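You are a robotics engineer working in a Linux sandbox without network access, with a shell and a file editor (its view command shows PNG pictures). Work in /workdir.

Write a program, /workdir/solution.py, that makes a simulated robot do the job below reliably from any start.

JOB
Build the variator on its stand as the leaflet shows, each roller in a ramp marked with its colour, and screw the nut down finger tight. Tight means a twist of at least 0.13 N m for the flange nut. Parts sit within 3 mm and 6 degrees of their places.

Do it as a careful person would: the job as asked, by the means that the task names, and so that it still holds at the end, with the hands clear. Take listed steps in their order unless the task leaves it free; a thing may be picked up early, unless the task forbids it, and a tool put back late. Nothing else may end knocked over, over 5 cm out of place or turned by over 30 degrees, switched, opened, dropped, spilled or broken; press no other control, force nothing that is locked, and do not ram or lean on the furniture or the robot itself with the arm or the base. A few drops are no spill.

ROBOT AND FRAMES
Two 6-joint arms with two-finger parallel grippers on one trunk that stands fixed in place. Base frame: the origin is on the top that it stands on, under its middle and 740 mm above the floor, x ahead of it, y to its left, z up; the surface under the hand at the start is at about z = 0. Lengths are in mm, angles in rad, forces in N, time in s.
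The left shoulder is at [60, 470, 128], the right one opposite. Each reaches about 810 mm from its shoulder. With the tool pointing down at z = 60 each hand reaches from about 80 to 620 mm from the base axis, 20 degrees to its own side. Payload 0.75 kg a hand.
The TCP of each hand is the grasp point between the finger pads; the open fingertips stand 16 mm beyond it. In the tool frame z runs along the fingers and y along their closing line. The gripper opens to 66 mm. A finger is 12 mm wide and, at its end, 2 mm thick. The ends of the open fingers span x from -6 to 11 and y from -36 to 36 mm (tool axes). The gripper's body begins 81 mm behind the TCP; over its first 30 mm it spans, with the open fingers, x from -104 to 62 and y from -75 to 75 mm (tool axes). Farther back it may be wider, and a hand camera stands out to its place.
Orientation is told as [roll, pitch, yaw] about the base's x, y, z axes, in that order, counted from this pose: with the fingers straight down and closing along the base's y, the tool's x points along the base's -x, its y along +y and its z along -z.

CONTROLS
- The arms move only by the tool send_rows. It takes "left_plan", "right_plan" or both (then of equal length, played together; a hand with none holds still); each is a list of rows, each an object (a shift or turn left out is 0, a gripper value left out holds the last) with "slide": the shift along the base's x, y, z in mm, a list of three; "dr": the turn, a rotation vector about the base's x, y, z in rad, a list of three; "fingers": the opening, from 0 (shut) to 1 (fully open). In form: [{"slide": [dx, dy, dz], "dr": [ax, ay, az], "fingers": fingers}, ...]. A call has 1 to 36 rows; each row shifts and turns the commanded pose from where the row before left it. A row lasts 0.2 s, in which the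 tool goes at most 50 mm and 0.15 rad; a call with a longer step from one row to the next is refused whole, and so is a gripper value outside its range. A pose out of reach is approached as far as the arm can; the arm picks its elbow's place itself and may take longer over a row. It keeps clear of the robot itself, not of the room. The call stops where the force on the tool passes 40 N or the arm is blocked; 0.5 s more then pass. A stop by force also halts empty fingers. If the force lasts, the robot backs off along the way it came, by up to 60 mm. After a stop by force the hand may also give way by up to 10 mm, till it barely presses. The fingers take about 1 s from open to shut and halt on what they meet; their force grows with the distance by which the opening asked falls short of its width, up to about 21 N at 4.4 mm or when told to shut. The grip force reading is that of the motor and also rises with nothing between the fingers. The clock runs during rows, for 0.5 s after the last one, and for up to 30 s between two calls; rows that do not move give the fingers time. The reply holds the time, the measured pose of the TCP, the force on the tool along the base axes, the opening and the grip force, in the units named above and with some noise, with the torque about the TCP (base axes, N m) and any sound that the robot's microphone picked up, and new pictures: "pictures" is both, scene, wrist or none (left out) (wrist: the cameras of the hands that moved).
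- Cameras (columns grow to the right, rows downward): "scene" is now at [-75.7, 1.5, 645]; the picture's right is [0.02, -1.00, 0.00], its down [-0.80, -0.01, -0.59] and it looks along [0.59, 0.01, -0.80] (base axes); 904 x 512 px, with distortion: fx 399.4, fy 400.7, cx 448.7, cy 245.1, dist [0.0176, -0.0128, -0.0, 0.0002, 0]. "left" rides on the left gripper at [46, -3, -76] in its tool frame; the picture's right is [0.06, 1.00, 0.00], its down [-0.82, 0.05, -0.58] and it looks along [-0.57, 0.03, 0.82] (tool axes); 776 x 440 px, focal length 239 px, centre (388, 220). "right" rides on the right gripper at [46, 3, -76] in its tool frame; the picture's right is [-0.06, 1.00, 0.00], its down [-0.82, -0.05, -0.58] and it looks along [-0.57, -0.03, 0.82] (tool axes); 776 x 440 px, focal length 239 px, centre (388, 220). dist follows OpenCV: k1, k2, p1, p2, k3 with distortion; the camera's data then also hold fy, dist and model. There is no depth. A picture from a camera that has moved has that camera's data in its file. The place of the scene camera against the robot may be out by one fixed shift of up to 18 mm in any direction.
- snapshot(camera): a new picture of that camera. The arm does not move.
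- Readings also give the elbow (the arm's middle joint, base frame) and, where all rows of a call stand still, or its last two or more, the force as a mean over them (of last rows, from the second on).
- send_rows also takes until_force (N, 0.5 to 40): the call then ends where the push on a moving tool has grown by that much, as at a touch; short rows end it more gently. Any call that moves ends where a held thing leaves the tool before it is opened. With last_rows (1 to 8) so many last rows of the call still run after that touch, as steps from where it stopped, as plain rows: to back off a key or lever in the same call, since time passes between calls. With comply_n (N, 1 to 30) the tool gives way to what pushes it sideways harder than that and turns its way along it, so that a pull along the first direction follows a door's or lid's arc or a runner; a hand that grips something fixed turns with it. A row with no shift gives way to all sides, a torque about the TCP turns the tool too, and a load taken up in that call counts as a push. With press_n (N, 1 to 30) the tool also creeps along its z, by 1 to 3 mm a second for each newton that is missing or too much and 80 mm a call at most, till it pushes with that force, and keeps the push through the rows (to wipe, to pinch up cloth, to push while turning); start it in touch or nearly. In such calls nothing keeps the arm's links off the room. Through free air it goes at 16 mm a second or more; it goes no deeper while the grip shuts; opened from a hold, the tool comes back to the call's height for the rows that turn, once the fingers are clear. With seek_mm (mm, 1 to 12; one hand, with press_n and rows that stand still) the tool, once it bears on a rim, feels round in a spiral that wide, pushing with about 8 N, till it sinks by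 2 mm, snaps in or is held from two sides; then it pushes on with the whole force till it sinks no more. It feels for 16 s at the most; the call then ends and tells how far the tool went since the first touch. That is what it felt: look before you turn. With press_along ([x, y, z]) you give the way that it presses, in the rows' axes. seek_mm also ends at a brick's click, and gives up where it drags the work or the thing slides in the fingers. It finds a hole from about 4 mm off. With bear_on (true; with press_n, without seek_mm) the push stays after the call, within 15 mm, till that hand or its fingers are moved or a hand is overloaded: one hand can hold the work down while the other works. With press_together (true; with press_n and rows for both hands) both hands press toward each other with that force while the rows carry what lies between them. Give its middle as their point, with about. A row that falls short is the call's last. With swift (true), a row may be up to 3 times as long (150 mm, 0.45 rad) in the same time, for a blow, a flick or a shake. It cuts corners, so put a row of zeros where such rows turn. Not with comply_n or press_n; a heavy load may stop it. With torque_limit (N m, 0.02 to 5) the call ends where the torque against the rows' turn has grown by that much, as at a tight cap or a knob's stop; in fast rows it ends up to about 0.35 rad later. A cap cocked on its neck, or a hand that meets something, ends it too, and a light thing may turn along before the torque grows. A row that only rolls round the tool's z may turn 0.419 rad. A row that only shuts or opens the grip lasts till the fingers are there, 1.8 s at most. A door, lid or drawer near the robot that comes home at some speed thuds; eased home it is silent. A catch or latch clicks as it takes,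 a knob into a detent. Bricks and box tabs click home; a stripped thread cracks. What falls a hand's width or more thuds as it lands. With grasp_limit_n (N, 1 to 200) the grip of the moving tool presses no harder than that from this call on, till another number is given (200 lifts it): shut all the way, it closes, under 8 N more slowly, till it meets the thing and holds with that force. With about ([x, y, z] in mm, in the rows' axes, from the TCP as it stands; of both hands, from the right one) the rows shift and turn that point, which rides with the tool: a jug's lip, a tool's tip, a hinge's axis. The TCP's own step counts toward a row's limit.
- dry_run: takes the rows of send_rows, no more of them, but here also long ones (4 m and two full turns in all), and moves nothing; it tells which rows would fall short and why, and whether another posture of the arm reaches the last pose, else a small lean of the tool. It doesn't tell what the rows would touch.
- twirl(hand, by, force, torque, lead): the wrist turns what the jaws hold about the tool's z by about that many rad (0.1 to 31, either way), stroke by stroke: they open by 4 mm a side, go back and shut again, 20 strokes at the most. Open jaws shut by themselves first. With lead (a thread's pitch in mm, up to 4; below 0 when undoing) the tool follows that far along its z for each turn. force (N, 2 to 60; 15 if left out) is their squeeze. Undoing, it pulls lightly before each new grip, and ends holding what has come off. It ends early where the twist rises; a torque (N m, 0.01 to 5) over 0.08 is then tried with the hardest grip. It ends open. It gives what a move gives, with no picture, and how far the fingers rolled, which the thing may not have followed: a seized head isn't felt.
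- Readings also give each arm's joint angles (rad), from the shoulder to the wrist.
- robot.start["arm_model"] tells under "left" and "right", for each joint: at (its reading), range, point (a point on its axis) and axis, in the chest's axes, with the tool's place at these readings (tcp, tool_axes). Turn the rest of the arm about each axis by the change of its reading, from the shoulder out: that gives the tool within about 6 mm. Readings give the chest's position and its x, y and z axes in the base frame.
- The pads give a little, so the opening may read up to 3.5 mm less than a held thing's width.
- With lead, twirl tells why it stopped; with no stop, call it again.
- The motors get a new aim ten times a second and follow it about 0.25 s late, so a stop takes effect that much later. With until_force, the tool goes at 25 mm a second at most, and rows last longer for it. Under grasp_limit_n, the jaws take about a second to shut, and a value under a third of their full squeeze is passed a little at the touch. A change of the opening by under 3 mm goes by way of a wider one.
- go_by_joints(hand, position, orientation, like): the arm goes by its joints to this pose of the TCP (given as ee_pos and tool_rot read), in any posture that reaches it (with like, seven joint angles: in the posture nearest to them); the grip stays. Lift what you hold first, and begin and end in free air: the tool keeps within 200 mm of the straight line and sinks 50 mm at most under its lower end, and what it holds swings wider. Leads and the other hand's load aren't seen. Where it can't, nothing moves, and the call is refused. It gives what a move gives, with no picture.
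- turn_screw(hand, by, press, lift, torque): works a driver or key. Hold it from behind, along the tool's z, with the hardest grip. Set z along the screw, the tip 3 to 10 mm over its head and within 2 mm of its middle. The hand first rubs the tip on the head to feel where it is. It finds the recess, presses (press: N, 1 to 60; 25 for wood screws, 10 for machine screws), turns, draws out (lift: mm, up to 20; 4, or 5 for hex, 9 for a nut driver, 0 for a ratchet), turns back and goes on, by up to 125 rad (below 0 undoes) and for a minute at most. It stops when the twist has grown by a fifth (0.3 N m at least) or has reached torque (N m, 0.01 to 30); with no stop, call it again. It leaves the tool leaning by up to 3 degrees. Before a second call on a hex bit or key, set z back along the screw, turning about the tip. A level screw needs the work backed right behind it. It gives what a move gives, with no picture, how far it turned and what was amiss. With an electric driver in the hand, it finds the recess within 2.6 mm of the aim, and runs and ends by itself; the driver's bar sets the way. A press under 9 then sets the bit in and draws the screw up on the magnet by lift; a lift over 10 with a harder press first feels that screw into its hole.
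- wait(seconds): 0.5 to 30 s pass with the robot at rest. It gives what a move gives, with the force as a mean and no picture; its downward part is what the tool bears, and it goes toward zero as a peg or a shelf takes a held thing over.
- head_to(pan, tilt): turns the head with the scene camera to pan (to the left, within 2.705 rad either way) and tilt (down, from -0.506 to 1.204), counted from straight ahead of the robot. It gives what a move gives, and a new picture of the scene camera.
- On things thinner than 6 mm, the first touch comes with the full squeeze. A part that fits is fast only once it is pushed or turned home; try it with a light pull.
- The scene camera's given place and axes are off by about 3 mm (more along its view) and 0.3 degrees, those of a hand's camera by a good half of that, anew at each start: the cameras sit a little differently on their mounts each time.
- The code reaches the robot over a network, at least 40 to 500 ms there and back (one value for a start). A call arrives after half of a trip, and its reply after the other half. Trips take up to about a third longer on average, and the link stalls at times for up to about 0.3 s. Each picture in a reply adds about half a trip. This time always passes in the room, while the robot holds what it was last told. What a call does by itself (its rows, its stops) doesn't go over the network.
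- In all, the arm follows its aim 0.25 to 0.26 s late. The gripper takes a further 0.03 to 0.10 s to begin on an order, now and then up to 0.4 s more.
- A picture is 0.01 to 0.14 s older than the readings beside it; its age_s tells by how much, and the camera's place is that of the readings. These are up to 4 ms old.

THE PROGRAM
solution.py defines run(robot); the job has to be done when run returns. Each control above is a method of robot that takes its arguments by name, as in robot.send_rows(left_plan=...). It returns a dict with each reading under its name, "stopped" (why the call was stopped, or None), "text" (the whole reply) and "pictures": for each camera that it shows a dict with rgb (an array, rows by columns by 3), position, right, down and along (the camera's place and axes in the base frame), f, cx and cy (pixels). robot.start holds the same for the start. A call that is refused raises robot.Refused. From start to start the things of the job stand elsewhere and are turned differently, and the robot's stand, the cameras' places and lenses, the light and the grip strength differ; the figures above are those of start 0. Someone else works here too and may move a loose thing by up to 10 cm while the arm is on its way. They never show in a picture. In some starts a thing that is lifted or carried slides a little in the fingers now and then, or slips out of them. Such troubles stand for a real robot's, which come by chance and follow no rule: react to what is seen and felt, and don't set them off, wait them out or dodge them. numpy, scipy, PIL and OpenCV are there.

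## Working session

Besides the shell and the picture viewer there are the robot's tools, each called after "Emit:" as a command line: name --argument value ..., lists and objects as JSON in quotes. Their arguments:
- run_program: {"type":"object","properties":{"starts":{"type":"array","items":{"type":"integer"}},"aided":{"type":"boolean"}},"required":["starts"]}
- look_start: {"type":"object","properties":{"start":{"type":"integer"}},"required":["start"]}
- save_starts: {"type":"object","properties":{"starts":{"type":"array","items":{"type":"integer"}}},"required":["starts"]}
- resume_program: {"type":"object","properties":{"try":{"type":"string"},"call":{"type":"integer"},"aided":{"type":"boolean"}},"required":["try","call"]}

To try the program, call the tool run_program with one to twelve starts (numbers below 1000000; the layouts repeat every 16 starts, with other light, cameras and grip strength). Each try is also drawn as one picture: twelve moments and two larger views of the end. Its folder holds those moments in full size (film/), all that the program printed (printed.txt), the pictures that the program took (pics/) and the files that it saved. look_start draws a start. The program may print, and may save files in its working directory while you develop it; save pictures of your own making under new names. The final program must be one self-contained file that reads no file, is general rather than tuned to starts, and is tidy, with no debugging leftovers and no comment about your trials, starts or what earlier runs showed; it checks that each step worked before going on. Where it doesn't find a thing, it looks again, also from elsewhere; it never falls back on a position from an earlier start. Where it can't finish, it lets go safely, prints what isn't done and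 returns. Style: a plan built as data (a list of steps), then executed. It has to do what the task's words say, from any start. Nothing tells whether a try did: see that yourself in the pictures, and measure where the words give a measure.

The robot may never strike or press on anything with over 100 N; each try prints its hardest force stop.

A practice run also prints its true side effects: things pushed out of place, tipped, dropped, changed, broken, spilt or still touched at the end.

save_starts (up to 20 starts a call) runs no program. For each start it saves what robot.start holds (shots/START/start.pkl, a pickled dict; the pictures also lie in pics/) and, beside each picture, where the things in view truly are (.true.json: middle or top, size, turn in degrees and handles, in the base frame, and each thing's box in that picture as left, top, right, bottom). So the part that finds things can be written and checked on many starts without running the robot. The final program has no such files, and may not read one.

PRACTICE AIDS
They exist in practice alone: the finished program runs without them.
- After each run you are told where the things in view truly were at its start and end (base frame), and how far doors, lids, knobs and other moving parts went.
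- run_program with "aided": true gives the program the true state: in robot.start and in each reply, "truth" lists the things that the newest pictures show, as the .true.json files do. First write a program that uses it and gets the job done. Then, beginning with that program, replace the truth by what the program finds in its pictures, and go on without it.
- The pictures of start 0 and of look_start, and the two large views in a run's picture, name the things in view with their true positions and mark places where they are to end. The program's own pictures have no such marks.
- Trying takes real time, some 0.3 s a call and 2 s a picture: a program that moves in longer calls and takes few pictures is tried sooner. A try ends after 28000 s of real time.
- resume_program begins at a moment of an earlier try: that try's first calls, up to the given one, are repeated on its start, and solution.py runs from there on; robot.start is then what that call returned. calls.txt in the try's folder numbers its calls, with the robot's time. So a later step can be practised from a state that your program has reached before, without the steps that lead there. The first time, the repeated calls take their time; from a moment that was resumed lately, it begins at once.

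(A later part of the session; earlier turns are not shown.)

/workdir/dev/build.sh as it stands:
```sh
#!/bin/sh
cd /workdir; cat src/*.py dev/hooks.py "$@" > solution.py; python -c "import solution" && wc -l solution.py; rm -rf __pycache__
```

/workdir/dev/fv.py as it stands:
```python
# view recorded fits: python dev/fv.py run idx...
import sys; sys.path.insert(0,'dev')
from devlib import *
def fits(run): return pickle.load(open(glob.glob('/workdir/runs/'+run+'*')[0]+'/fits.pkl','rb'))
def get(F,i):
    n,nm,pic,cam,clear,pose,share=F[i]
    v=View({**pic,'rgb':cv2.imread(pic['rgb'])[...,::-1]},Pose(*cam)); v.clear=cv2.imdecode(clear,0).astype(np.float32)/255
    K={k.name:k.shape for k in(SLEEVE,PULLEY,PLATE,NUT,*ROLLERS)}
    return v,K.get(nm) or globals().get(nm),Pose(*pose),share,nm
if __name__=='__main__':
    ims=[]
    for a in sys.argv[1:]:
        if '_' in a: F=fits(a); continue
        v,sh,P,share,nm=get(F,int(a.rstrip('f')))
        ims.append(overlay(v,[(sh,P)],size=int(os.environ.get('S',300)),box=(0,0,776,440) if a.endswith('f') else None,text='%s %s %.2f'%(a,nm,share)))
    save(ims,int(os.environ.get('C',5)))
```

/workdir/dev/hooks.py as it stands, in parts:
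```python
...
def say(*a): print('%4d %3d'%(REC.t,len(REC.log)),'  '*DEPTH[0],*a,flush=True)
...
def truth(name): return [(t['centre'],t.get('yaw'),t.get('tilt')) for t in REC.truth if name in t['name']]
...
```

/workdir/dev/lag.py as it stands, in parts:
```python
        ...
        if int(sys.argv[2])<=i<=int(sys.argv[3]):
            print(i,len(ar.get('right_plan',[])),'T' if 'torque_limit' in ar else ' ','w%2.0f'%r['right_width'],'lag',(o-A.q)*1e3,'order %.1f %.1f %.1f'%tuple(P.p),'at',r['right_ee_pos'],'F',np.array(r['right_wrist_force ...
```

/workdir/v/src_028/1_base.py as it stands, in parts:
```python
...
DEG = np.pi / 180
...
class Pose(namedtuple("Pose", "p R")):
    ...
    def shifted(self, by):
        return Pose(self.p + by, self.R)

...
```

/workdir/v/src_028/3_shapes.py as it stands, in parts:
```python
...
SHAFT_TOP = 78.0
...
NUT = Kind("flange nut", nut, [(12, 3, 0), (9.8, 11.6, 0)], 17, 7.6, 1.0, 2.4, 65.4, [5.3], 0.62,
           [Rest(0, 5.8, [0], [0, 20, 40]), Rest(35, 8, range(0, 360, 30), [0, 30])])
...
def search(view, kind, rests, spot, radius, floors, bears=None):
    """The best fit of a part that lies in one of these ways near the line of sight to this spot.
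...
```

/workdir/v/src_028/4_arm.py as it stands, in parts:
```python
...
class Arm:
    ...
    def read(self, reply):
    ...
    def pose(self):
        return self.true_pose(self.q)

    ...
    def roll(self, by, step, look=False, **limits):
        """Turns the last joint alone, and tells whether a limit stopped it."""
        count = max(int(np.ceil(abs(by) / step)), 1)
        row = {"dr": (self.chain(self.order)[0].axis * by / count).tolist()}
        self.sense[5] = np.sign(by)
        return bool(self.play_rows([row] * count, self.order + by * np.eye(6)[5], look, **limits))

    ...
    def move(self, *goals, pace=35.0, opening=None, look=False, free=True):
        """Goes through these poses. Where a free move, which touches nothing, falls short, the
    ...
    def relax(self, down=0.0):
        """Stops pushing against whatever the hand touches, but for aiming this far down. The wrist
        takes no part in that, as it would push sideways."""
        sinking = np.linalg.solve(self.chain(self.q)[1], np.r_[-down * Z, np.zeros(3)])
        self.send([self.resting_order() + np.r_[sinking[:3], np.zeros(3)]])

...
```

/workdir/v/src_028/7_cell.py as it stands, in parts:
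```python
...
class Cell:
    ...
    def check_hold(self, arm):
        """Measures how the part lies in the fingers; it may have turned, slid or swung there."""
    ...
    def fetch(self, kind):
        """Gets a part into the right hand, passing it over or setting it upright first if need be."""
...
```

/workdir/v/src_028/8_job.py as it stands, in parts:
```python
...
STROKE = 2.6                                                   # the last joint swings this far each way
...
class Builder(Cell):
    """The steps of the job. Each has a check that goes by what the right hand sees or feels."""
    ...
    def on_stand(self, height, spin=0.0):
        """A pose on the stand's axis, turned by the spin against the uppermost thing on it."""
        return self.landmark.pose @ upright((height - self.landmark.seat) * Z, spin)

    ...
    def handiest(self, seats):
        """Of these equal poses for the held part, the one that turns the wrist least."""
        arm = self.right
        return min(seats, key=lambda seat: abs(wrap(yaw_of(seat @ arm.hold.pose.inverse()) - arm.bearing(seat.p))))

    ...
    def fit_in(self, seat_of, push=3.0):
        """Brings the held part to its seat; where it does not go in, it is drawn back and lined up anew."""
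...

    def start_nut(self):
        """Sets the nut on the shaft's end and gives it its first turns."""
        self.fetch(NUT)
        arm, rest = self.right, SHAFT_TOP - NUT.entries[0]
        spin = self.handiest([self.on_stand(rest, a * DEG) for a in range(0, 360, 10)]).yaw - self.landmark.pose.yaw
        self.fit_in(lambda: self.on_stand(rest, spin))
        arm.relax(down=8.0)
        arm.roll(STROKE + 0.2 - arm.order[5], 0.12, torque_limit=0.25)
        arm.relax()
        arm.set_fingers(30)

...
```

View /workdir/v/b.png

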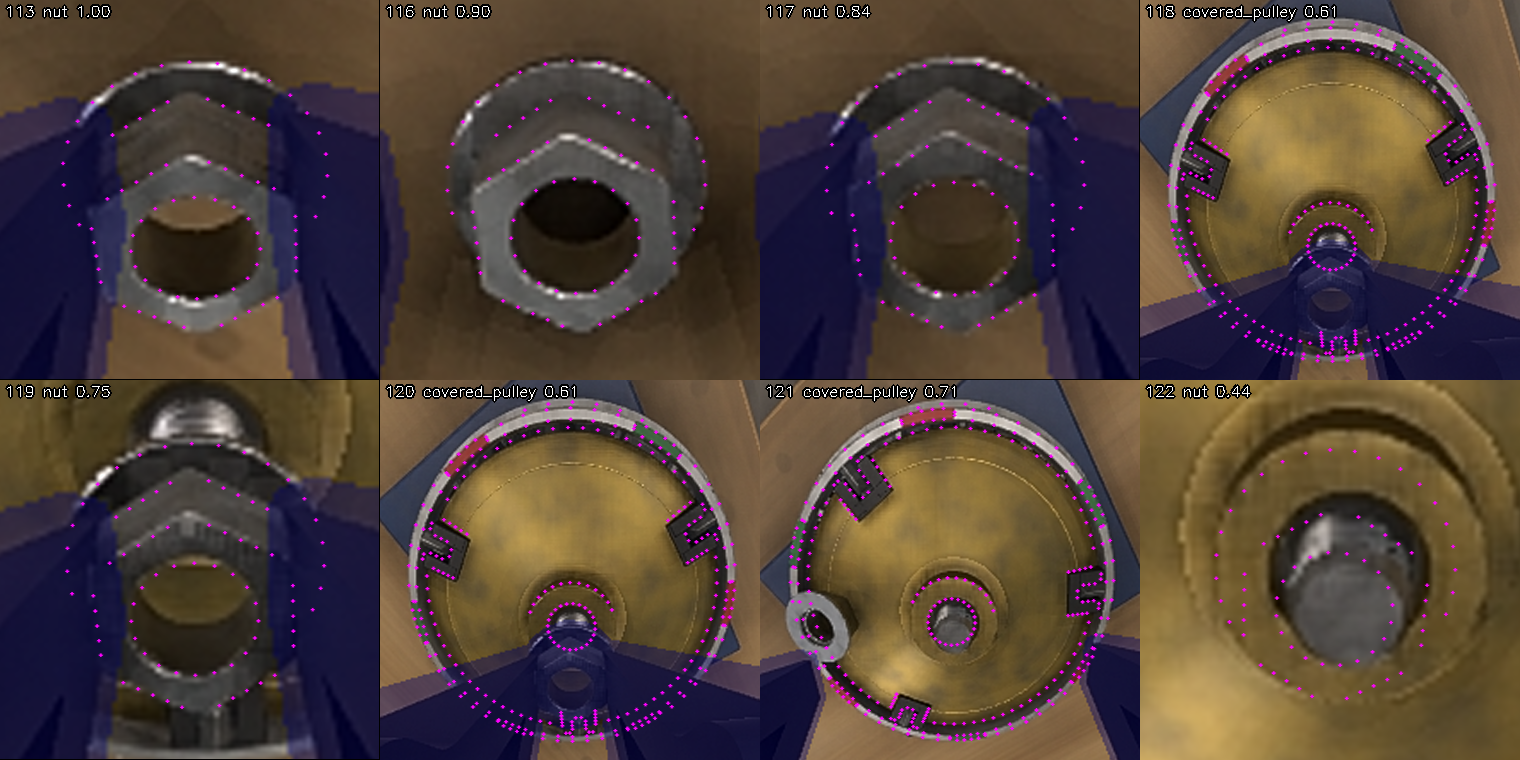

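View /workdir/v/a.png

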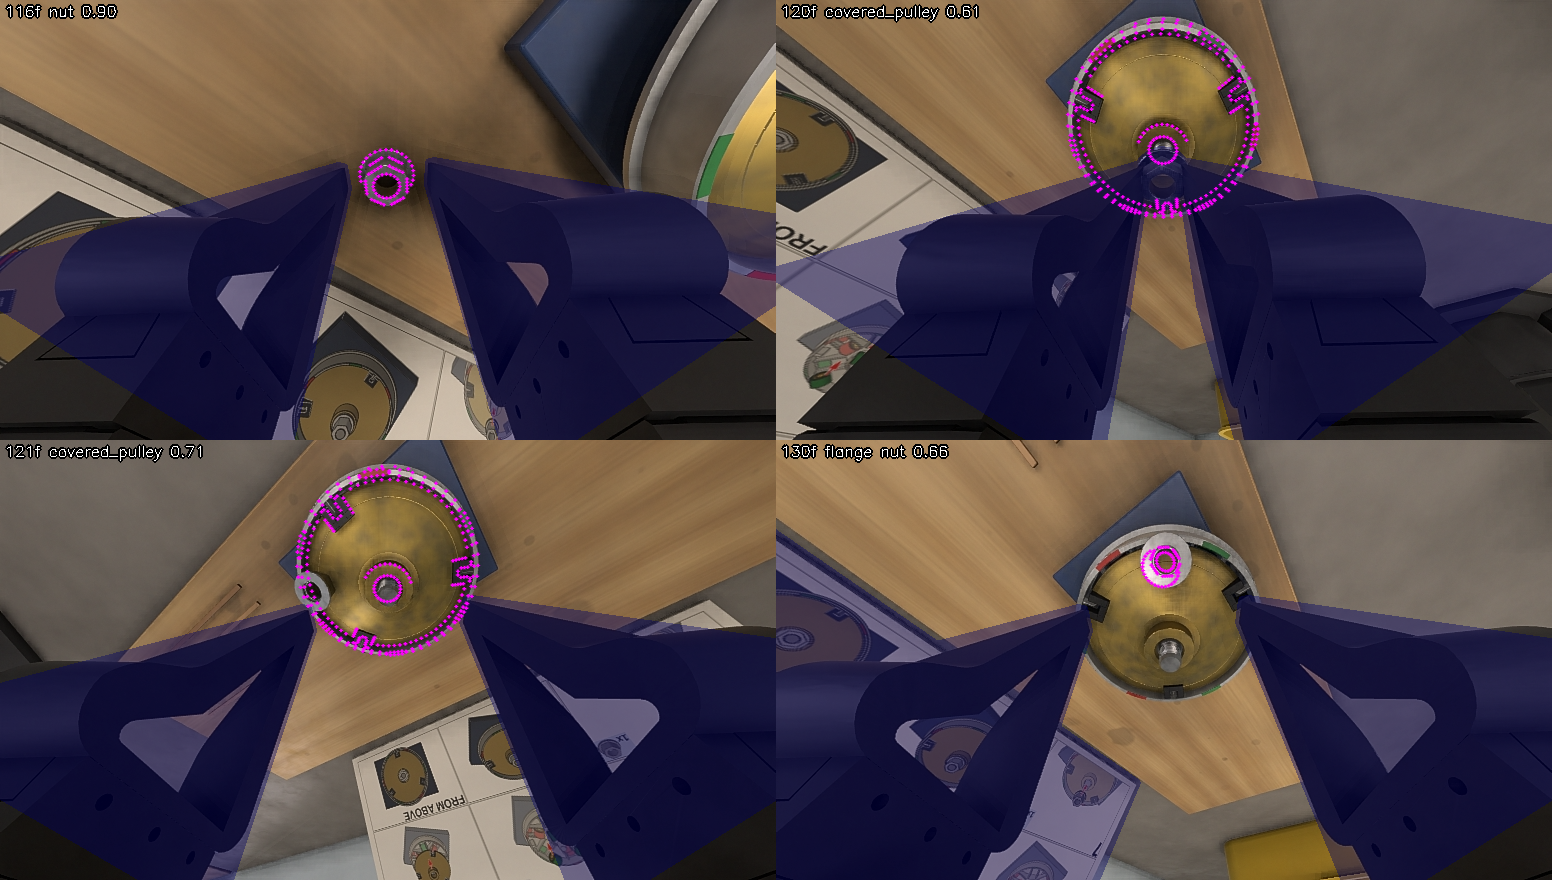

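```bash
cd /workdir && cat > dev/nutstart.py <<'E'
import sys,glob,re,numpy as np
num=lambda s:np.array(re.search(r'\[([^\]]*)\]',s).group(1).split(),float)
for r in sys.argv[1:]:
  for d in sorted(glob.glob('runs/'+r+'*')):
    L=open(d+'/out.txt').read().split('\n')
    for i,l in enumerate(L):
        if 'line_up  5.30' in l:
            try:
                j=next(k for k in range(i,len(L)) if 'roll ->' in L[k] or 'line_up  5.30' in L[k] and k>i or 'FAILED' in L[k])
                if 'roll' not in L[j]: continue
                seg=L[i:j]; h=[x for x in seg if ' nut fit' in x][-1]; cp=num([x for x in seg if 'covered_pulley' in x][-1]); gap=[x for x in seg if 'gap' in x][-1].split('gap')[1].split()[0]
                st=num([x for x in seg if 'settle' in x][-1]); z=float(L[j].split('z ')[1]); n=next(x for x in L[j:] if ' nut fit' in x); c2=num(next(x for x in L[j:] if 'covered_pulley' in x))
                print(d[5:],'hold',num(h),re.search(r'<t\d+',h).group(0),'feel',sum('feel_in' in x for x in seg),'gap',gap,'after %.1f'%(z-num(h)[2]-cp[2]-29.1),'tw',L[j].split('twist')[1].split()[0],'seen',(num(n)-c2-[0,0,29.1]).round(1),re.search(r'sh\S+',n).group(0),'lm',(c2-cp).round(1))
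            except StopIteration: pass
E
python dev/nutstart.py 024 026 027 028 | cut -c1-150
```

```text
024_start100 hold [ 2.2  0.  21. ] <t1 feel 0 gap 0.7 after -0.1 tw 0.09 seen [0.  0.7 1.2] sh0.87 lm [-0.1  0.9  0. ]
024_start101 hold [ 0.5 -0.1 21.6] <t1 feel 0 gap -1.1 after -1.9 tw 0.09 seen [ 0.1 -0.1 -0.4] sh0.92 lm [0.1 1.  0.1]
024_start102 hold [ 0.4 -0.  23.8] <t2 feel 0 gap 1.3 after -3.1 tw 0.05 seen [-0.5  0.2 -0.1] sh0.92 lm [ 0.   0.8 -0.2]
024_start104 hold [-0.4 -0.2 21.9] <t2 feel 0 gap -1.4 after -2.0 tw 0.03 seen [ 0.  -0.1 -0.7] sh0.94 lm [ 0.5  0.5 -0.2]
024_start106 hold [ 1.2  0.1 26.1] <t3 feel 0 gap -0.2 after -1.5 tw 0.07 seen [-0.1 -0.3 -0.4] sh0.96 lm [ 0.3  0.2 -0.2]
024_start108 hold [ 1.5  0.  20.2] <t2 feel 0 gap 0.1 after -0.7 tw 0.05 seen [-0.7 -0.1  1.2] sh0.76 lm [0.  1.1 0. ]
024_start109 hold [-0.1 -0.1 23.8] <t1 feel 0 gap -0.4 after -2.4 tw 0.07 seen [ 0.2 -0.5 -0.5] sh0.96 lm [0.3 0.4 0.3]
024_start110 hold [ 1.3 -0.  18.9] <t0 feel 0 gap 0.8 after 0.2 tw 0.09 seen [ 0.1 -0.6  0.5] sh0.94 lm [-0.2  0.9  0.1]
024_start112 hold [-0.5 -0.2 21.4] <t2 feel 0 gap -1.0 after -1.8 tw 0.05 seen [ 0.8  0.1 -0.7] sh0.96 lm [ 0.1  0.5 -0.2]
024_start39 hold [-0.7 -0.2 22.8] <t1 feel 0 gap -1.4 after -2.5 tw 0.09 seen [-0.6  0.   0.3] sh0.86 lm [-0.8  0.6 -0.3]
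024_start41 hold [-2.5 -0.2 22.3] <t4 feel 0 gap 2.1 after 0.7 tw 0.04 seen [-0.8 -0.1  0.4] sh0.93 lm [ 0.   0.3 -0.3]
024_start43 hold [ 0.7 -0.  19.4] <t1 feel 0 gap 0.2 after -0.3 tw 0.03 seen [ 0.1  0.  -0.3] sh0.92 lm [ 0.   0.3 -0.2]
026_start113 hold [ 0.   0.  22.4] <t1 feel 0 gap -0.4 after -2.1 tw 0.07 seen [ 0.1 -0.7 -0.5] sh0.94 lm [0.  0.8 0.5]
026_start114 hold [-0.6 -0.3 23.2] <t1 feel 0 gap -0.7 after -1.9 tw 0.09 seen [ 0.2 -0.1  1.3] sh0.87 lm [-0.2  0.5 -0.2]
026_start116 hold [ 1.  -0.2 21.5] <t0 feel 0 gap -1.3 after -2.3 tw 0.05 seen [-0.6  0.2  0.6] sh0.89 lm [-0.2  0.   0.8]
026_start118 hold [-1.4 -0.3 21.4] <t0 feel 0 gap -1.5 after -2.0 tw 0.07 seen [ 0.1 -0.5 -1.8] sh0.85 lm [0.  0.7 0.2]
026_start119 hold [-0.4 -0.1 23.9] <t2 feel 0 gap 0.8 after -2.1 tw 0.03 seen [-0.1 -0.6 -0.9] sh0.87 lm [-0.7  0.  -0.2]
026_start120 hold [-0.3 -0.1 22.7] <t1 feel 0 gap -0.5 after -2.4 tw 0.06 seen [ 0.7 -0.1 -0.8] sh0.96 lm [0.3 0.5 0. ]
027_start121 hold [ 0.7 -0.1 23.8] <t2 feel 0 gap -1.5 after -3.1 tw 0.03 seen [0.1 0.  0.2] sh0.97 lm [ 0.1  1.4 -0.4]
027_start122 hold [ 0.3  0.1 22.7] <t2 feel 0 gap -1.6 after -3.4 tw 0.03 seen [ 0.2 -0.2  1. ] sh0.86 lm [-0.1 -0.3 -0.2]
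027_start123 hold [ 0.7  0.1 22.3] <t2 feel 0 gap -0.6 after -1.9 tw 0.05 seen [ 0.1 -0.6 -2.7] sh0.96 lm [ 0.5  0.4 -0.1]
027_start124 hold [ 1.6  0.1 21.2] <t3 feel 0 gap 1.4 after 0.3 tw 0.07 seen [-0.6  0.   0.7] sh0.86 lm [-0.6  0.5  0.2]
027_start125 hold [-0.3 -0.3 22.7] <t2 feel 0 gap -1.6 after -2.1 tw 0.07 seen [ 0.  -0.2  0.3] sh0.93 lm [-0.4  0.6 -0.2]
027_start126 hold [ 1.1 -0.1 19.7] <t1 feel 1 gap 1.2 after 0.4 tw 0.03 seen [-0.2 -1.   0.6] sh0.89 lm [0.4 1.4 0. ]
027_start127 hold [-4.7 -0.2 31.6] <t16 feel 0 gap 0.4 after -3.6 tw 0.02 seen [-0.8 -0.1  0.7] sh0.92 lm [0.7 0.6 0. ]
027_start128 hold [ 0.5 -0.1 23.5] <t0 feel 0 gap 2.0 after 0.0 tw 0.04 seen [ 0.1 -0.1  1.1] sh0.90 lm [-0.7  0.9 -0.3]
027_start129 hold [-0.2 -0.  23. ] <t2 feel 0 gap 1.6 after 1.4 tw 0.08 seen [0.  0.8 0.8] sh0.93 lm [ 0.  -0.3 -0.4]
027_start130 hold [ 0.6 -0.1 22.7] <t2 feel 0 gap -1.1 after -2.1 tw 0.07 seen [ 0.1 -0.5 -0.4] sh0.90 lm [ 0.1  0.3 -0.1]
027_start131 hold [-0.2  0.  22. ] <t2 feel 0 gap -0.7 after -1.5 tw 0.05 seen [-0.9 -0.4  0.6] sh0.93 lm [ 0.2  0.6 -0.2]
027_start132 hold [-2.3 -0.3 20.3] <t14 feel 0 gap 0.3 after -0.1 tw 0.01 seen [0.  0.  0.3] sh0.79 lm [-0.3  0.7 -0.2]
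028_start133 hold [ 1.7 -0.1 22.1] <t1 feel 0 gap 0.6 after 0.1 tw 0.04 seen [ 0.2  0.2 -0.9] sh0.97 lm [-0.2  0.8 -0.1]
028_start134 hold [ 1.   0.  19.9] <t0 feel 0 gap 0.4 after -0.5 tw 0.06 seen [ 0.  -0.8 -1.1] sh0.97 lm [0.1 0.5 0.1]
028_start135 hold [-0.4  0.  18.7] <t0 feel 0 gap 0.5 after 0.0 tw 0.06 seen [ 0.2 -0.5 -0.7] sh0.93 lm [-0.8 -0.4  0.1]
028_start136 hold [ 1.8  0.1 20.7] <t1 feel 1 gap -0.1 after -0.7 tw 0.03 seen [-0.8  0.1  0.2] sh0.90 lm [-0.8  0.2 -0.1]
028_start137 hold [ 1.1 -0.1 19.3] <t0 feel 0 gap 0.3 after -0.6 tw 0.01 seen [0.4 0.4 0.8] sh0.97 lm [-0.3  0.3 -0.4]
028_start138 hold [ 0.1 -0.1 20. ] <t0 feel 0 gap 0.5 after -0.1 tw 0.05 seen [ 0.   0.  -0.3] sh0.90 lm [-0.4  0.  -0.4]
028_start139 hold [ 0.9 -0.1 23.9] <t2 feel 0 gap 2.4 after 2.5 tw 0.02 seen [-1.  -0.2 -7.2] sh0.44 lm [-0.2  0.3 -0.1]
028_start140 hold [ 0.7 -0.1 20.7] <t0 feel 0 gap 0.8 after 0.3 tw 0.04 seen [ 0.   0.7 -0.4] sh0.92 lm [0.3 0.3 0.2]
028_start141 hold [ 0.5  0.1 21.9] <t0 feel 0 gap 0.8 after 0.2 tw 0.04 seen [-0.6  0.1  0.2] sh0.92 lm [-0.8  0.2 -0.1]
028_start142 hold [ 1.6 -0.  19.4] <t1 feel 0 gap -0.1 after -0.7 tw 0.08 seen [ 0.1 -0.8 -1.8] sh0.93 lm [ 0.1  0.6 -0.3]
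028_start143 hold [ 1.8 -0.1 21.8] <t0 feel 0 gap -0.3 after -1.0 tw 0.01 seen [ 0.  -0.8 -1.1] sh0.94 lm [ 0.2 -0.2  0.1]
028_start144 hold [ 0.6 -0.2 22.9] <t3 feel 0 gap 2.5 after -0.3 tw 0.04 seen [-0.1 -1.   0.4] sh0.90 lm [-0.2  0.6 -0.1]
```

```bash
cd /workdir && for r in 027_start126 028_start136; do grep -A12 "line_up  5.30" runs/$r/out.txt | cut -c1-110 | grep -v covered; done; grep -B1 -A1 -h "feel_in \[" runs/028*/out.txt | grep -v "^--" | cut -c1-100 | grep -E "feel_in \[" | awk '{print $1,$(NF-3),$(NF-2),$(NF-1),$NF}' | column -c 200
```

```text
 526 276    line_up  5.30
 526 276      #127 nut fit[ 0.7 -0.1 20. ]<t1 y90> sh0.56 n45 d [ 0.  -0.  -0.5]
 537 283      settle ->  [-0.2  0.4 -1.3]
 537 283    lower [300.8 -55.5  82.1]<t0 y-29> -3.00
 538 285      #129 nut fit[ 1.1 -0.1 19.7]<t1 y90> sh0.67 n45 d [ 0.4 -0.  -0.3]
 538 285      feel_in [300.8 -55.5  82.1]<t0 y-29> 6.68
 565 299    lower ->  gap 1.2 []
 572 301    roll ->  q 2.80 lag 0.005 twist 0.03 z 102.2
 574 303    set_fingers ->  30 w 30.2
 574 303  nut_is_on
 577 304    #131 nut fit[301.  -55.1  82.7]<t0 y53> sh0.89 n71 d [-0.1 -1.   7.9]
 469 269    line_up  5.30
 469 269      #125 nut fit[ 1.8  0.1 20.7]<t1 y30> sh0.83 n52 d [ 0.1  0.1 -0.1]
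 477 276      settle ->  [-0.8 -0.9 -0.9]
 477 276    lower [291.4 -55.5  82.1]<t0 y25> -3.00
 479 278      #127 nut fit[ 1.8  0.1 20.7]<t1 y30> sh0.83 n52 d [ 0.   0.  -0.1]
 479 278      feel_in [291.4 -55.5  82.1]<t0 y25> 5.39
 486 282    lower ->  gap -0.1 []
 492 284    roll ->  q 2.79 lag 0.009 twist 0.03 z 102.1
 494 286    set_fingers ->  30 w 30.0
 494 286  nut_is_on
 497 287    #129 nut fit[289.8 -55.2  82.2]<t0 y47> sh0.90 n71 d [-0.7  0.1  7.5]
```

```bash
cd /workdir && for s in 139 133 144; do grep -A8 "line_up  5.30" runs/028_start$s/out.txt | grep -E "lower ->|roll" | cut -c1-80; done; sed -n 289,294p runs/028_start139/calls.txt | cut -c1-150; cat > /tmp/x.py <<'E'
REPLAY=('028_start139',291)
def start_nut(self):
    self.fetch(NUT)
    arm, rest = self.right, SHAFT_TOP - NUT.entries[0]
    spin = self.handiest([self.on_stand(rest, a * DEG) for a in range(0, 360, 10)]).yaw - self.landmark.pose.yaw
    self.fit_in(lambda: self.on_stand(rest, spin))
    def rep(t):
        r=self.robot.last; h=arm.hold; self.check_hold(arm); arm.hold=h; say(t,arm.pose.p,'F',r.get('right_wrist_force'),'w',arm.width,truth('nut'),truth('plate'))
    rep('lowered')
    arm.relax(down=8.0); rep('pressed')
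    arm.roll(STROKE + 0.2 - arm.order[5], 0.12, torque_limit=0.25); rep('rolled')
    arm.relax(); rep('relaxed')
    arm.move(arm.pose.shifted(7*Z),pace=4.0,free=False); rep('pulled')
    arm.relax(); rep('relaxed')
    raise SystemError('end')
PLAN=[s._replace(action=start_nut) if s.action.__name__=='start_nut' else s for s in PLAN]
Builder.start_nut=start_nut
E
sh dev/build.sh /tmp/x.py
```

```text
 593 291    lower ->  gap 2.4 []
 600 293    roll ->  q 2.79 lag 0.009 twist 0.02 z 108.4
 522 279    lower ->  gap 0.6 []
 529 281    roll ->  q 2.79 lag 0.007 twist 0.04 z 104.5
 490 279    lower ->  gap 2.5 []
 496 281    roll ->  q 2.79 lag 0.011 twist 0.04 z 104.7
289 590.0 s send_rows
290 591.6 s send_rows
291 593.5 s send_rows
292 594.7 s send_rows
293 600.4 s send_rows
294 601.6 s send_rows
2011 solution.py
```

Emit:
resume_program --try "028_start139" --call 291 --aided true

```text
start 139: the program ran to its end; ended at 634 s after 11 calls; force stops 0; side effects: va nut is still touched; picture: runs/029_start139/film.png
truly, at the start (base frame, mm): steel sleeve middle [357.0, 229.0, 29.0], turned 64.0 degrees; variator pulley middle [153.0, -27.0, 14.0], turned -101.0 degrees; red roller middle [301.0, -195.0, 19.0], turned 0.0 degrees; green roller middle [246.0, -195.0, 19.0], turned 0.0 degrees; red roller middle [246.0, -257.0, 19.0], turned 0.0 degrees; green roller middle [301.0, -257.0, 19.0], turned 0.0 degrees; red roller middle [301.0, -319.0, 19.0], turned 0.0 degrees; green roller middle [246.0, -319.0, 19.0], turned 0.0 degrees; ramp plate middle [416.0, -151.0, 21.0], turned -178.0 degrees; flange nut middle [405.0, -4.0, 16.0], turned -127.0 degrees; brown shorts middle [366.0, 566.0, 38.0], its own corners (two of the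 hem, then the upper outer ends) [[376.0, 612.0, 5.0], [246.0, 603.0, 5.0], [248.0, 498.0, 10.0], [396.0, 473.0, 6.0]], the middle of its top edge [290.0, 546.0, 5.0], 18% lying open; small yellow tub middle [345.0, 560.0, 43.0], turned -90.0 degrees; variator stand middle [295.0, -60.0, 49.0], turned -90.0 degrees; variator parts board middle [340.0, -60.0, 7.0], turned -90.0 degrees
truly, at the end (base frame, mm): steel sleeve middle [295.0, -61.0, 45.0], turned 36.0 degrees; variator pulley middle [295.0, -61.0, 49.0], turned -89.0 degrees; ramp plate middle [295.0, -61.0, 65.0], turned 151.0 degrees; flange nut middle [296.0, -62.0, 106.0], turned 111.0 degrees; variator stand middle [295.0, -60.0, 49.0], turned -90.0 degrees; variator parts board middle [340.0, -60.0, 7.0], turned -90.0 degrees; brown shorts middle [366.0, 566.0, 38.0], its own corners (two of the hem, then the upper outer ends) [[376.0, 612.0, 5.0], [246.0, 603.0, 5.0], [248.0, 498.0, 10.0], [396.0, 473.0, 6.0]], the middle of its top edge [290.0, 546.0, 5.0], 18% lying open; small yellow tub middle [345.0, 560.0, 43.0], turned -90.0 degrees; variator leaflet middle [587.0, -60.0, 133.0], turned -89.0 degrees
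```

```bash
cd /workdir && awk '/---- live/{f=1} f' runs/029_start139/out.txt | cut -c1-200 | head -20; n=$(grep -o "#[0-9]* nut" runs/029_start139/out.txt | tail -8 | tr -d '#a-z' | tr '\n' ' '); C=4 S=380 python dev/fv.py 029_start139 $n
```

```text
---- live
 593 291    lower ->  gap 2.4 []
 593 292    #121 nut fit[ 0.8 -0.1 23.9]<t1 y30> sh0.80 n55 d [-0.1 -0.   0.1]
 593 292    lowered [296.4 -70.4 108.3] F [-3.1, -4.2, 9.9] w 16.4 [([295.0, -61.0, 93.0], -89.0, 3)] [([295.0, -60.0, 65.0], 151.0, 0)]
 619 294    #122 nut fit[ 1.5 -0.1 22.7]<t1 y30> sh0.87 n55 d [ 0.6 -0.1 -1.2]
 619 294    pressed [296.8 -68.3 107. ] F [8.1, 15.3, 8.2] w 16.2 [([295.0, -61.0, 93.0], -89.0, 5)] [([295.0, -60.0, 65.0], 151.0, 0)]
 625 295    roll ->  q 2.79 lag 0.006 twist 0.02 z 106.5
 625 296    #123 nut fit[ 0.9 -0.1 23.6]<t1 y30> sh0.64 n55 d [ 0.  -0.1 -0.3]
 625 296    #124 nut fit[ 2.1  0.  20.7]<t1 y30> sh0.74 n54 d [ 1.2  0.1 -0.2]
 625 296    #125 nut fit[ 0.   0.1 23.4]<t5 y30> sh0.78 n54 d [2.2 0.2 3.1]
 625 296    rolled [295.4 -71.3 106.5] F [4.2, 6.5, 3.1] w 16.2 [([294.0, -61.0, 93.0], 111.0, 2)] [([295.0, -61.0, 65.0], 151.0, 0)]
 627 298    #126 nut fit[ 1.2 -0.2 23. ]<t1 y30> sh0.66 n53 d [ 0.3 -0.1 -0.9]
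 627 298    #127 nut fit[ 2.  -0.  20.9]<t1 y30> sh0.75 n53 d [1.1 0.1 0.1]
 627 298    #128 nut fit[ 1.8  0.  19.9]<t5 y30> sh0.73 n52 d [ 4.   0.1 -0.4]
 627 298    relaxed [295.1 -71.8 107.7] F [-4.4, -6.9, -2.8] w 16.2 [([294.0, -61.0, 94.0], 110.0, 2)] [([295.0, -61.0, 65.0], 151.0, 0)]
 630 300    #129 nut fit[ 1.  -0.2 23.3]<t1 y30> sh0.64 n53 d [ 0.1 -0.1 -0.6]
 630 300    #130 nut fit[ 2.   0.  20.9]<t1 y30> sh0.69 n54 d [1.1 0.1 0. ]
 630 300    #131 nut fit[ 0.5  0.1 20.5]<t13 y29> sh0.69 n49 d [2.7 0.2 0.2]
 630 300    pulled [296.  -71.8 116.4] F [0.4, -0.9, -6.5] w 16.1 [([295.0, -61.0, 103.0], 111.0, 3)] [([295.0, -61.0, 65.0], 151.0, 0)]
 632 302    #132 nut fit[ 0.9 -0.1 23.6]<t0 y30> sh0.60 n55 d [-0.  -0.1 -0.3]
```

View /workdir/v/a.png

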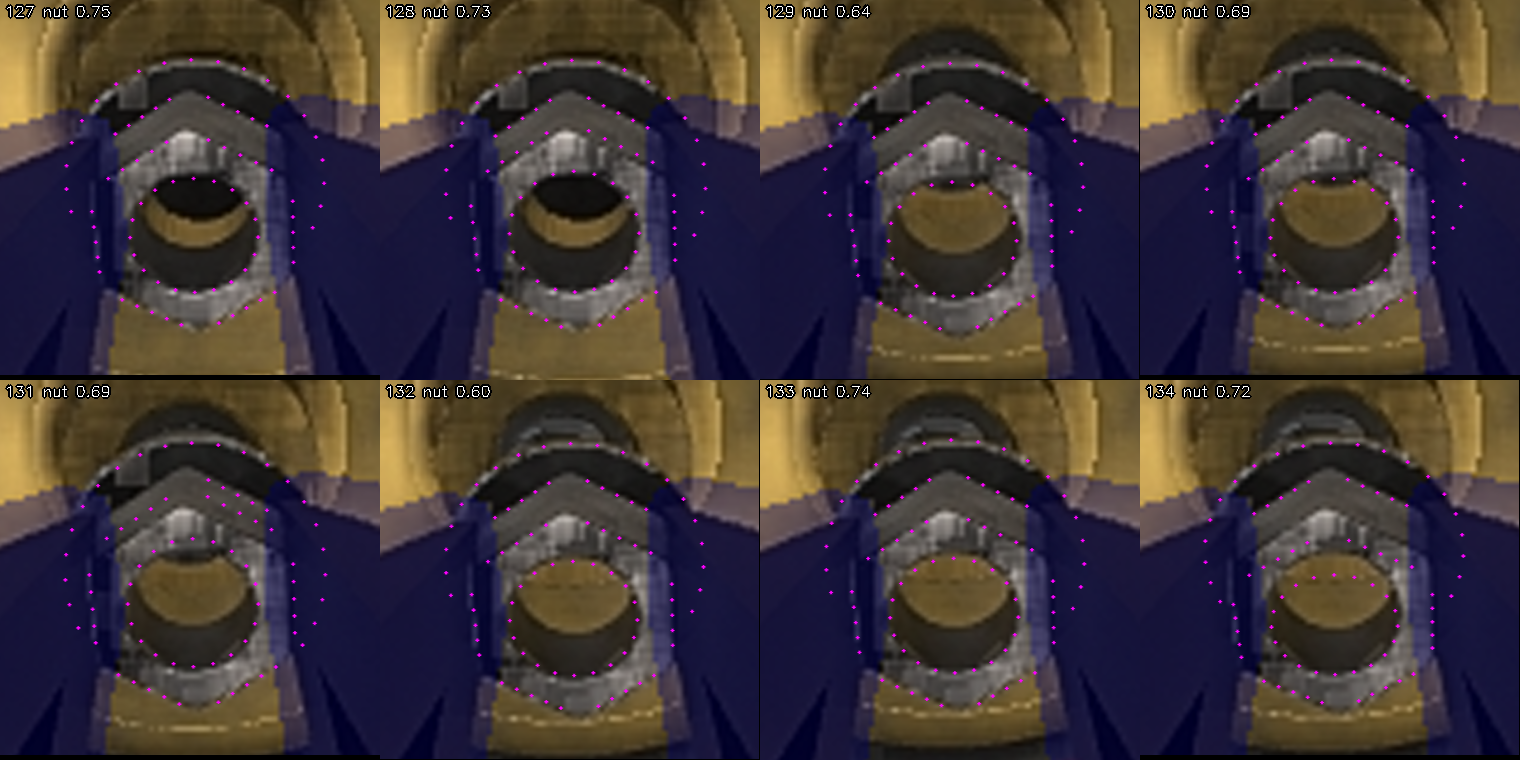

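```bash
cd /workdir && sed -i "s/^REPLAY=.*/REPLAY=('028_start133',279)/" /tmp/x.py && sh dev/build.sh /tmp/x.py
```

```text
2011 solution.py
```

Emit:
resume_program --try "028_start133" --call 279 --aided true

```text
start 133: the program ran to its end; ended at 562 s after 11 calls; force stops 0; side effects: va nut is still touched; picture: runs/030_start133/film.png
truly, at the start (base frame, mm): steel sleeve middle [412.0, 72.0, 29.0], turned 121.0 degrees; variator pulley middle [267.0, 127.0, 24.0], turned 103.0 degrees; red roller middle [301.0, -195.0, 19.0], turned 0.0 degrees; green roller middle [246.0, -195.0, 19.0], turned 0.0 degrees; red roller middle [246.0, -257.0, 19.0], turned 0.0 degrees; green roller middle [301.0, -257.0, 19.0], turned 0.0 degrees; red roller middle [301.0, -319.0, 19.0], turned 0.0 degrees; green roller middle [246.0, -319.0, 19.0], turned 0.0 degrees; ramp plate middle [419.0, -247.0, 21.0], turned 151.0 degrees; flange nut middle [167.0, -123.0, 6.0], turned 12.0 degrees; brown shorts middle [365.0, 567.0, 38.0], its own corners (two of the hem, then the upper outer ends) [[376.0, 612.0, 5.0], [246.0, 603.0, 5.0], [247.0, 498.0, 10.0], [395.0, 473.0, 6.0]], the middle of its top edge [290.0, 546.0, 5.0], 18% lying open; small yellow tub middle [345.0, 560.0, 43.0], turned -90.0 degrees; red t-shirt middle [344.0, -784.0, 53.0], its own corners (two of the hem, then the upper outer ends) [[334.0, -719.0, 6.0], [308.0, -731.0, 5.0], [345.0, -698.0, 5.0], [237.0, -763.0, 58.0]], the middle of its top edge [307.0, -817.0, 107.0], 11% lying open
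truly, at the end (base frame, mm): steel sleeve middle [293.0, -62.0, 45.0], turned 72.0 degrees; variator pulley middle [293.0, -62.0, 49.0], turned 34.0 degrees; ramp plate middle [293.0, -62.0, 65.0], turned 154.0 degrees; flange nut middle [293.0, -62.0, 89.0], turned 169.0 degrees; variator stand middle [293.0, -62.0, 49.0], turned -90.0 degrees; variator parts board middle [340.0, -60.0, 7.0], turned -90.0 degrees; brown shorts middle [365.0, 567.0, 38.0], its own corners (two of the hem, then the upper outer ends) [[376.0, 612.0, 5.0], [246.0, 603.0, 5.0], [247.0, 498.0, 10.0], [395.0, 473.0, 6.0]], the middle of its top edge [290.0, 546.0, 5.0], 18% lying open; small yellow tub middle [345.0, 560.0, 43.0], turned -90.0 degrees; variator leaflet middle [607.0, -50.0, 133.0], turned -91.0 degrees
```

```bash
cd /workdir && awk '/---- live/{f=1} f' runs/030_start133/out.txt | grep -v "#" | cut -c1-200 | head -12; n=$(grep -o "#[0-9]* nut" runs/030_start133/out.txt | tail -8 | tr -d '#a-z' | tr '\n' ' '); C=4 S=300 python dev/fv.py 030_start133 $n
```

```text
---- live
 522 279    lower ->  gap 0.6 []
 522 280    lowered [291.3 -64.9 105.1] F [3.3, 4.9, 12.7] w 15.8 [([295.0, -59.0, 89.0], -27.0, 0)] [([295.0, -59.0, 65.0], 154.0, 0)]
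 550 282    pressed [291.2 -64.6 105.2] F [0.0, 0.4, 0.4] w 16.0 [([295.0, -59.0, 89.0], -27.0, 0)] [([295.0, -59.0, 65.0], 154.0, 0)]
 556 283    roll ->  q 2.79 lag 0.008 twist 0.07 z 104.4
 556 284    rolled [291.  -66.4 104.4] F [-1.0, -1.6, -1.3] w 16.0 [([295.0, -59.0, 89.0], 169.0, 0)] [([295.0, -59.0, 65.0], 154.0, 0)]
 557 286    relaxed [290.9 -66.4 104.3] F [-3.3, -5.5, -12.0] w 16.0 [([295.0, -59.0, 89.0], 169.0, 0)] [([295.0, -59.0, 65.0], 154.0, 0)]
 560 288    pulled [289.3 -68.9 107.3] F [-5.5, -10.1, -20.7] w 15.8 [([294.0, -62.0, 89.0], 169.0, 0)] [([294.0, -62.0, 65.0], 154.0, 0)]
 561 290    relaxed [289.3 -69.3 107.7] F [1.9, 1.9, -5.0] w 15.8 [([293.0, -62.0, 89.0], 169.0, 0)] [([293.0, -62.0, 65.0], 154.0, 0)]
Traceback (most recent call last):
  File "solution.py", line 1991, in run
    try: instrument(); run0(REC)
```

View /workdir/v/a.png

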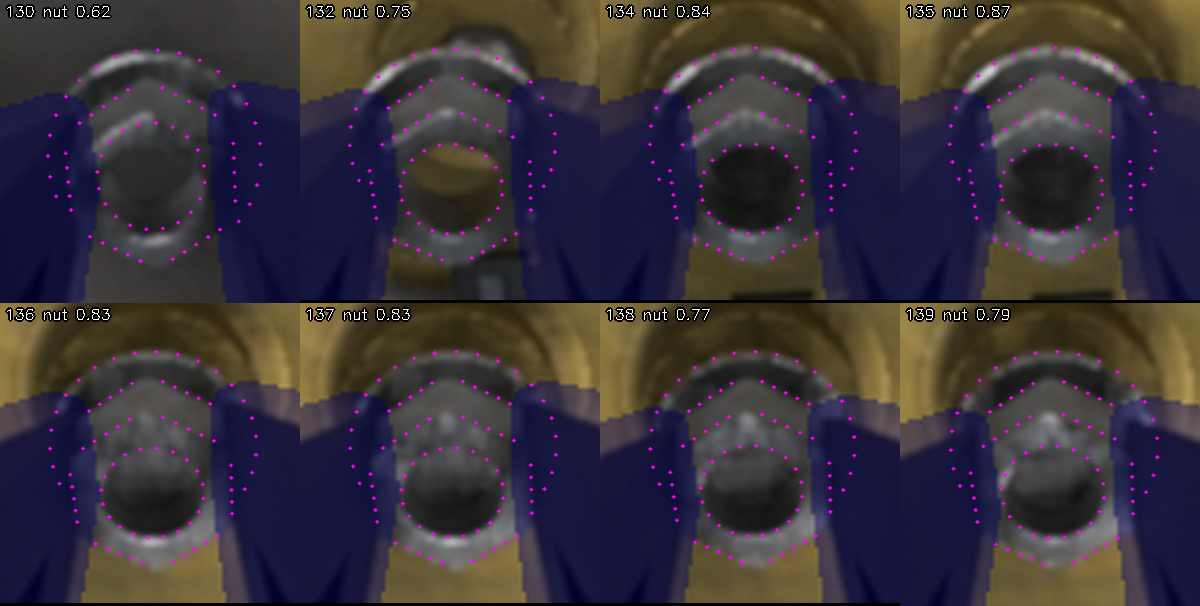

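```bash
cd /workdir && cat > dev/feels.py <<'E'
import sys,glob,re
for r in sys.argv[1:]:
  for d in sorted(glob.glob('runs/'+r+'*')):
    L=open(d+'/out.txt').read().split('\n'); o=[]; kind=''
    for i,l in enumerate(L):
        m=re.search(r'pick \w+ (\D+) \[',l)
        if m: kind=m.group(1)
        if 'feel_in [' in l:
            n=int(L[i+1].split()[1])-int(l.split()[1]); o.append('%s@%s(%d)'%(kind.split()[-1],l.split()[-1],n))
    print(d[5:],*o)
E
python dev/feels.py 027 028; sed -n '/ 1[89][0-9] 10[0-9] /,/ 209 111/p' runs/028_start136/out.txt | tail -14 | cut -c1-130; sed -n 5,22p runs/028_start141/out.txt | cut -c1-150
```

```text
027_start121 pulley@27.28(8)
027_start122 plate@29.72(7) plate@25.50(7) plate@21.37(5)
027_start123 roller@6.43(2)
027_start124 sleeve@26.06(6)
027_start125
027_start126 sleeve@61.78(8) sleeve@15.43(4) nut@6.68(14)
027_start127
027_start128 sleeve@13.71(2) plate@8.39(2)
027_start129
027_start130
027_start131 plate@20.74(2) plate@10.08(12)
027_start132 sleeve@16.51(7)
028_start133 sleeve@22.34(4) sleeve@8.81(2) plate@8.42(3)
028_start134 plate@10.08(5)
028_start135
028_start136 roller@10.07(20) nut@5.39(4)
028_start137 sleeve@45.46(6) sleeve@21.85(6)
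028_start138 roller@4.68(20)
028_start139 sleeve@23.06(4)
028_start140
028_start141 sleeve@27.03(5)
028_start142 sleeve@46.19(6) sleeve@23.73(3) sleeve@13.06(5) roller@6.19(2) roller@6.87(19) roller@6.31(2)
028_start143 plate@8.37(2)
028_start144 plate@8.72(2)
 198 107    #51 red roller fit[317.4 -46.6  50.2]<t90 y123> sh0.52 n42 d [ 0.  -0.5  0.2]
 198 107  is_laid -> True 
 198 107  lay_roller red roller 2
 198 107    inspect red roller [ 293.8 -317.2   18.6]
 201 108      #52 red roller fit[ 297.  -321.2   17.9]<t90 y90> sh0.89 n44 d [ 3.2 -4.  -0.8]
 201 108    inspect -> (right [ 297.  -321.2   17.9]<t90 y90>) 
 201 108    pick right red roller [ 297.  -321.2   17.9]<t90 y90> [ 300.3 -314.6   32.9]<t0 y0>
 205 110      #53 red roller fit[ 297.  -321.2   17.9]<t90 y90> sh0.00 n42 d [0. 0. 0.]
 205 110      #54 red roller fit[ 293.1 -321.9   15.9]<t90 y90> sh0.00 n42 d [-3.9 -0.6  0. ]
 205 110      FAILED the red roller is no longer where it was seen
 205 110    FAILED the red roller is no longer where it was seen
lay the second red roller in a red ramp: the red roller is no longer where it was seen
 205 110  is_laid red roller 2
 209 111    #55 pulley fit[290.2 -54.9  33.6]<t0 y32> sh0.76 n364 d [-0.3  0.4 -0. ]
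  13   4    #1 bare_stand fit[280.3 -60.4  11.4]<t6 y3> sh0.92 n184 d [ 0.  0. -0.]
  13   4    calibrate ->  [ 0.8  0.1  0.1 -5.5 -1.   4.3] [-12.6  14.3  -0.6   0.    0.1   0.1]
  18   5    #2 bare_stand fit[292.6 -53.3   9.6]<t0 y-0> sh0.92 n182 d [-1.   0.2  9.6]
  18   5    #3 bare_stand fit[292.6 -53.3   9.6]<t0 y-0> sh0.92 n182 d [-0. -0.  0.]
  18   5    calibrate ->  [ 1.3  0.4  0.  -5.5 -1.1  4.8] [-8.6 11.8  0.7  0.5 -0.1 -0.2]
  23   6    #4 bare_stand fit[293.4 -53.3  10.2]<t0 y-0> sh0.89 n184 d [-0.2  0.2 10.2]
  23   6    #5 bare_stand fit[293.4 -53.3  10.2]<t0 y-0> sh0.88 n184 d [-0.  0.  0.]
  23   6    calibrate ->  [ 1.2  0.4  0.  -5.4 -1.1  4.8] [-8.7 11.8  0.9  0.5 -0.  -0.2]
  23   6  is_ready
  23   6  is_ready -> True 
  23   6  mount sleeve
  23   6    inspect sleeve [414.5 251.4  29. ]
  32   8      #6 bare_stand fit[282.8 -68.   12.7]<t4 y1> sh0.94 n190 d [-10.8 -14.5  12.7]
  32   8      #7 bare_stand fit[282.8 -68.   12.7]<t4 y1> sh0.94 n190 d [-0.  0.  0.]
  32   8      calibrate ->  [ 0.4 -0.  -0.  -4.2  1.2 -1. ] [-5.1 -1.7  0.3 -0.  -0.  -0. ]
  37   9      #8 bare_stand fit[294.4 -52.5  10.5]<t1 y0> sh0.97 n182 d [ 0.8  1.1 10.5]
  37   9      #9 bare_stand fit[294.4 -52.5  10.5]<t1 y0> sh0.97 n182 d [ 0. -0. -0.]
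  37   9      calibrate ->  [ 1.1 -0.2  0.4 -4.3  0.7 -0.3] [ 1.1  1.4  0.2  0.1 -0.3  0. ]
```

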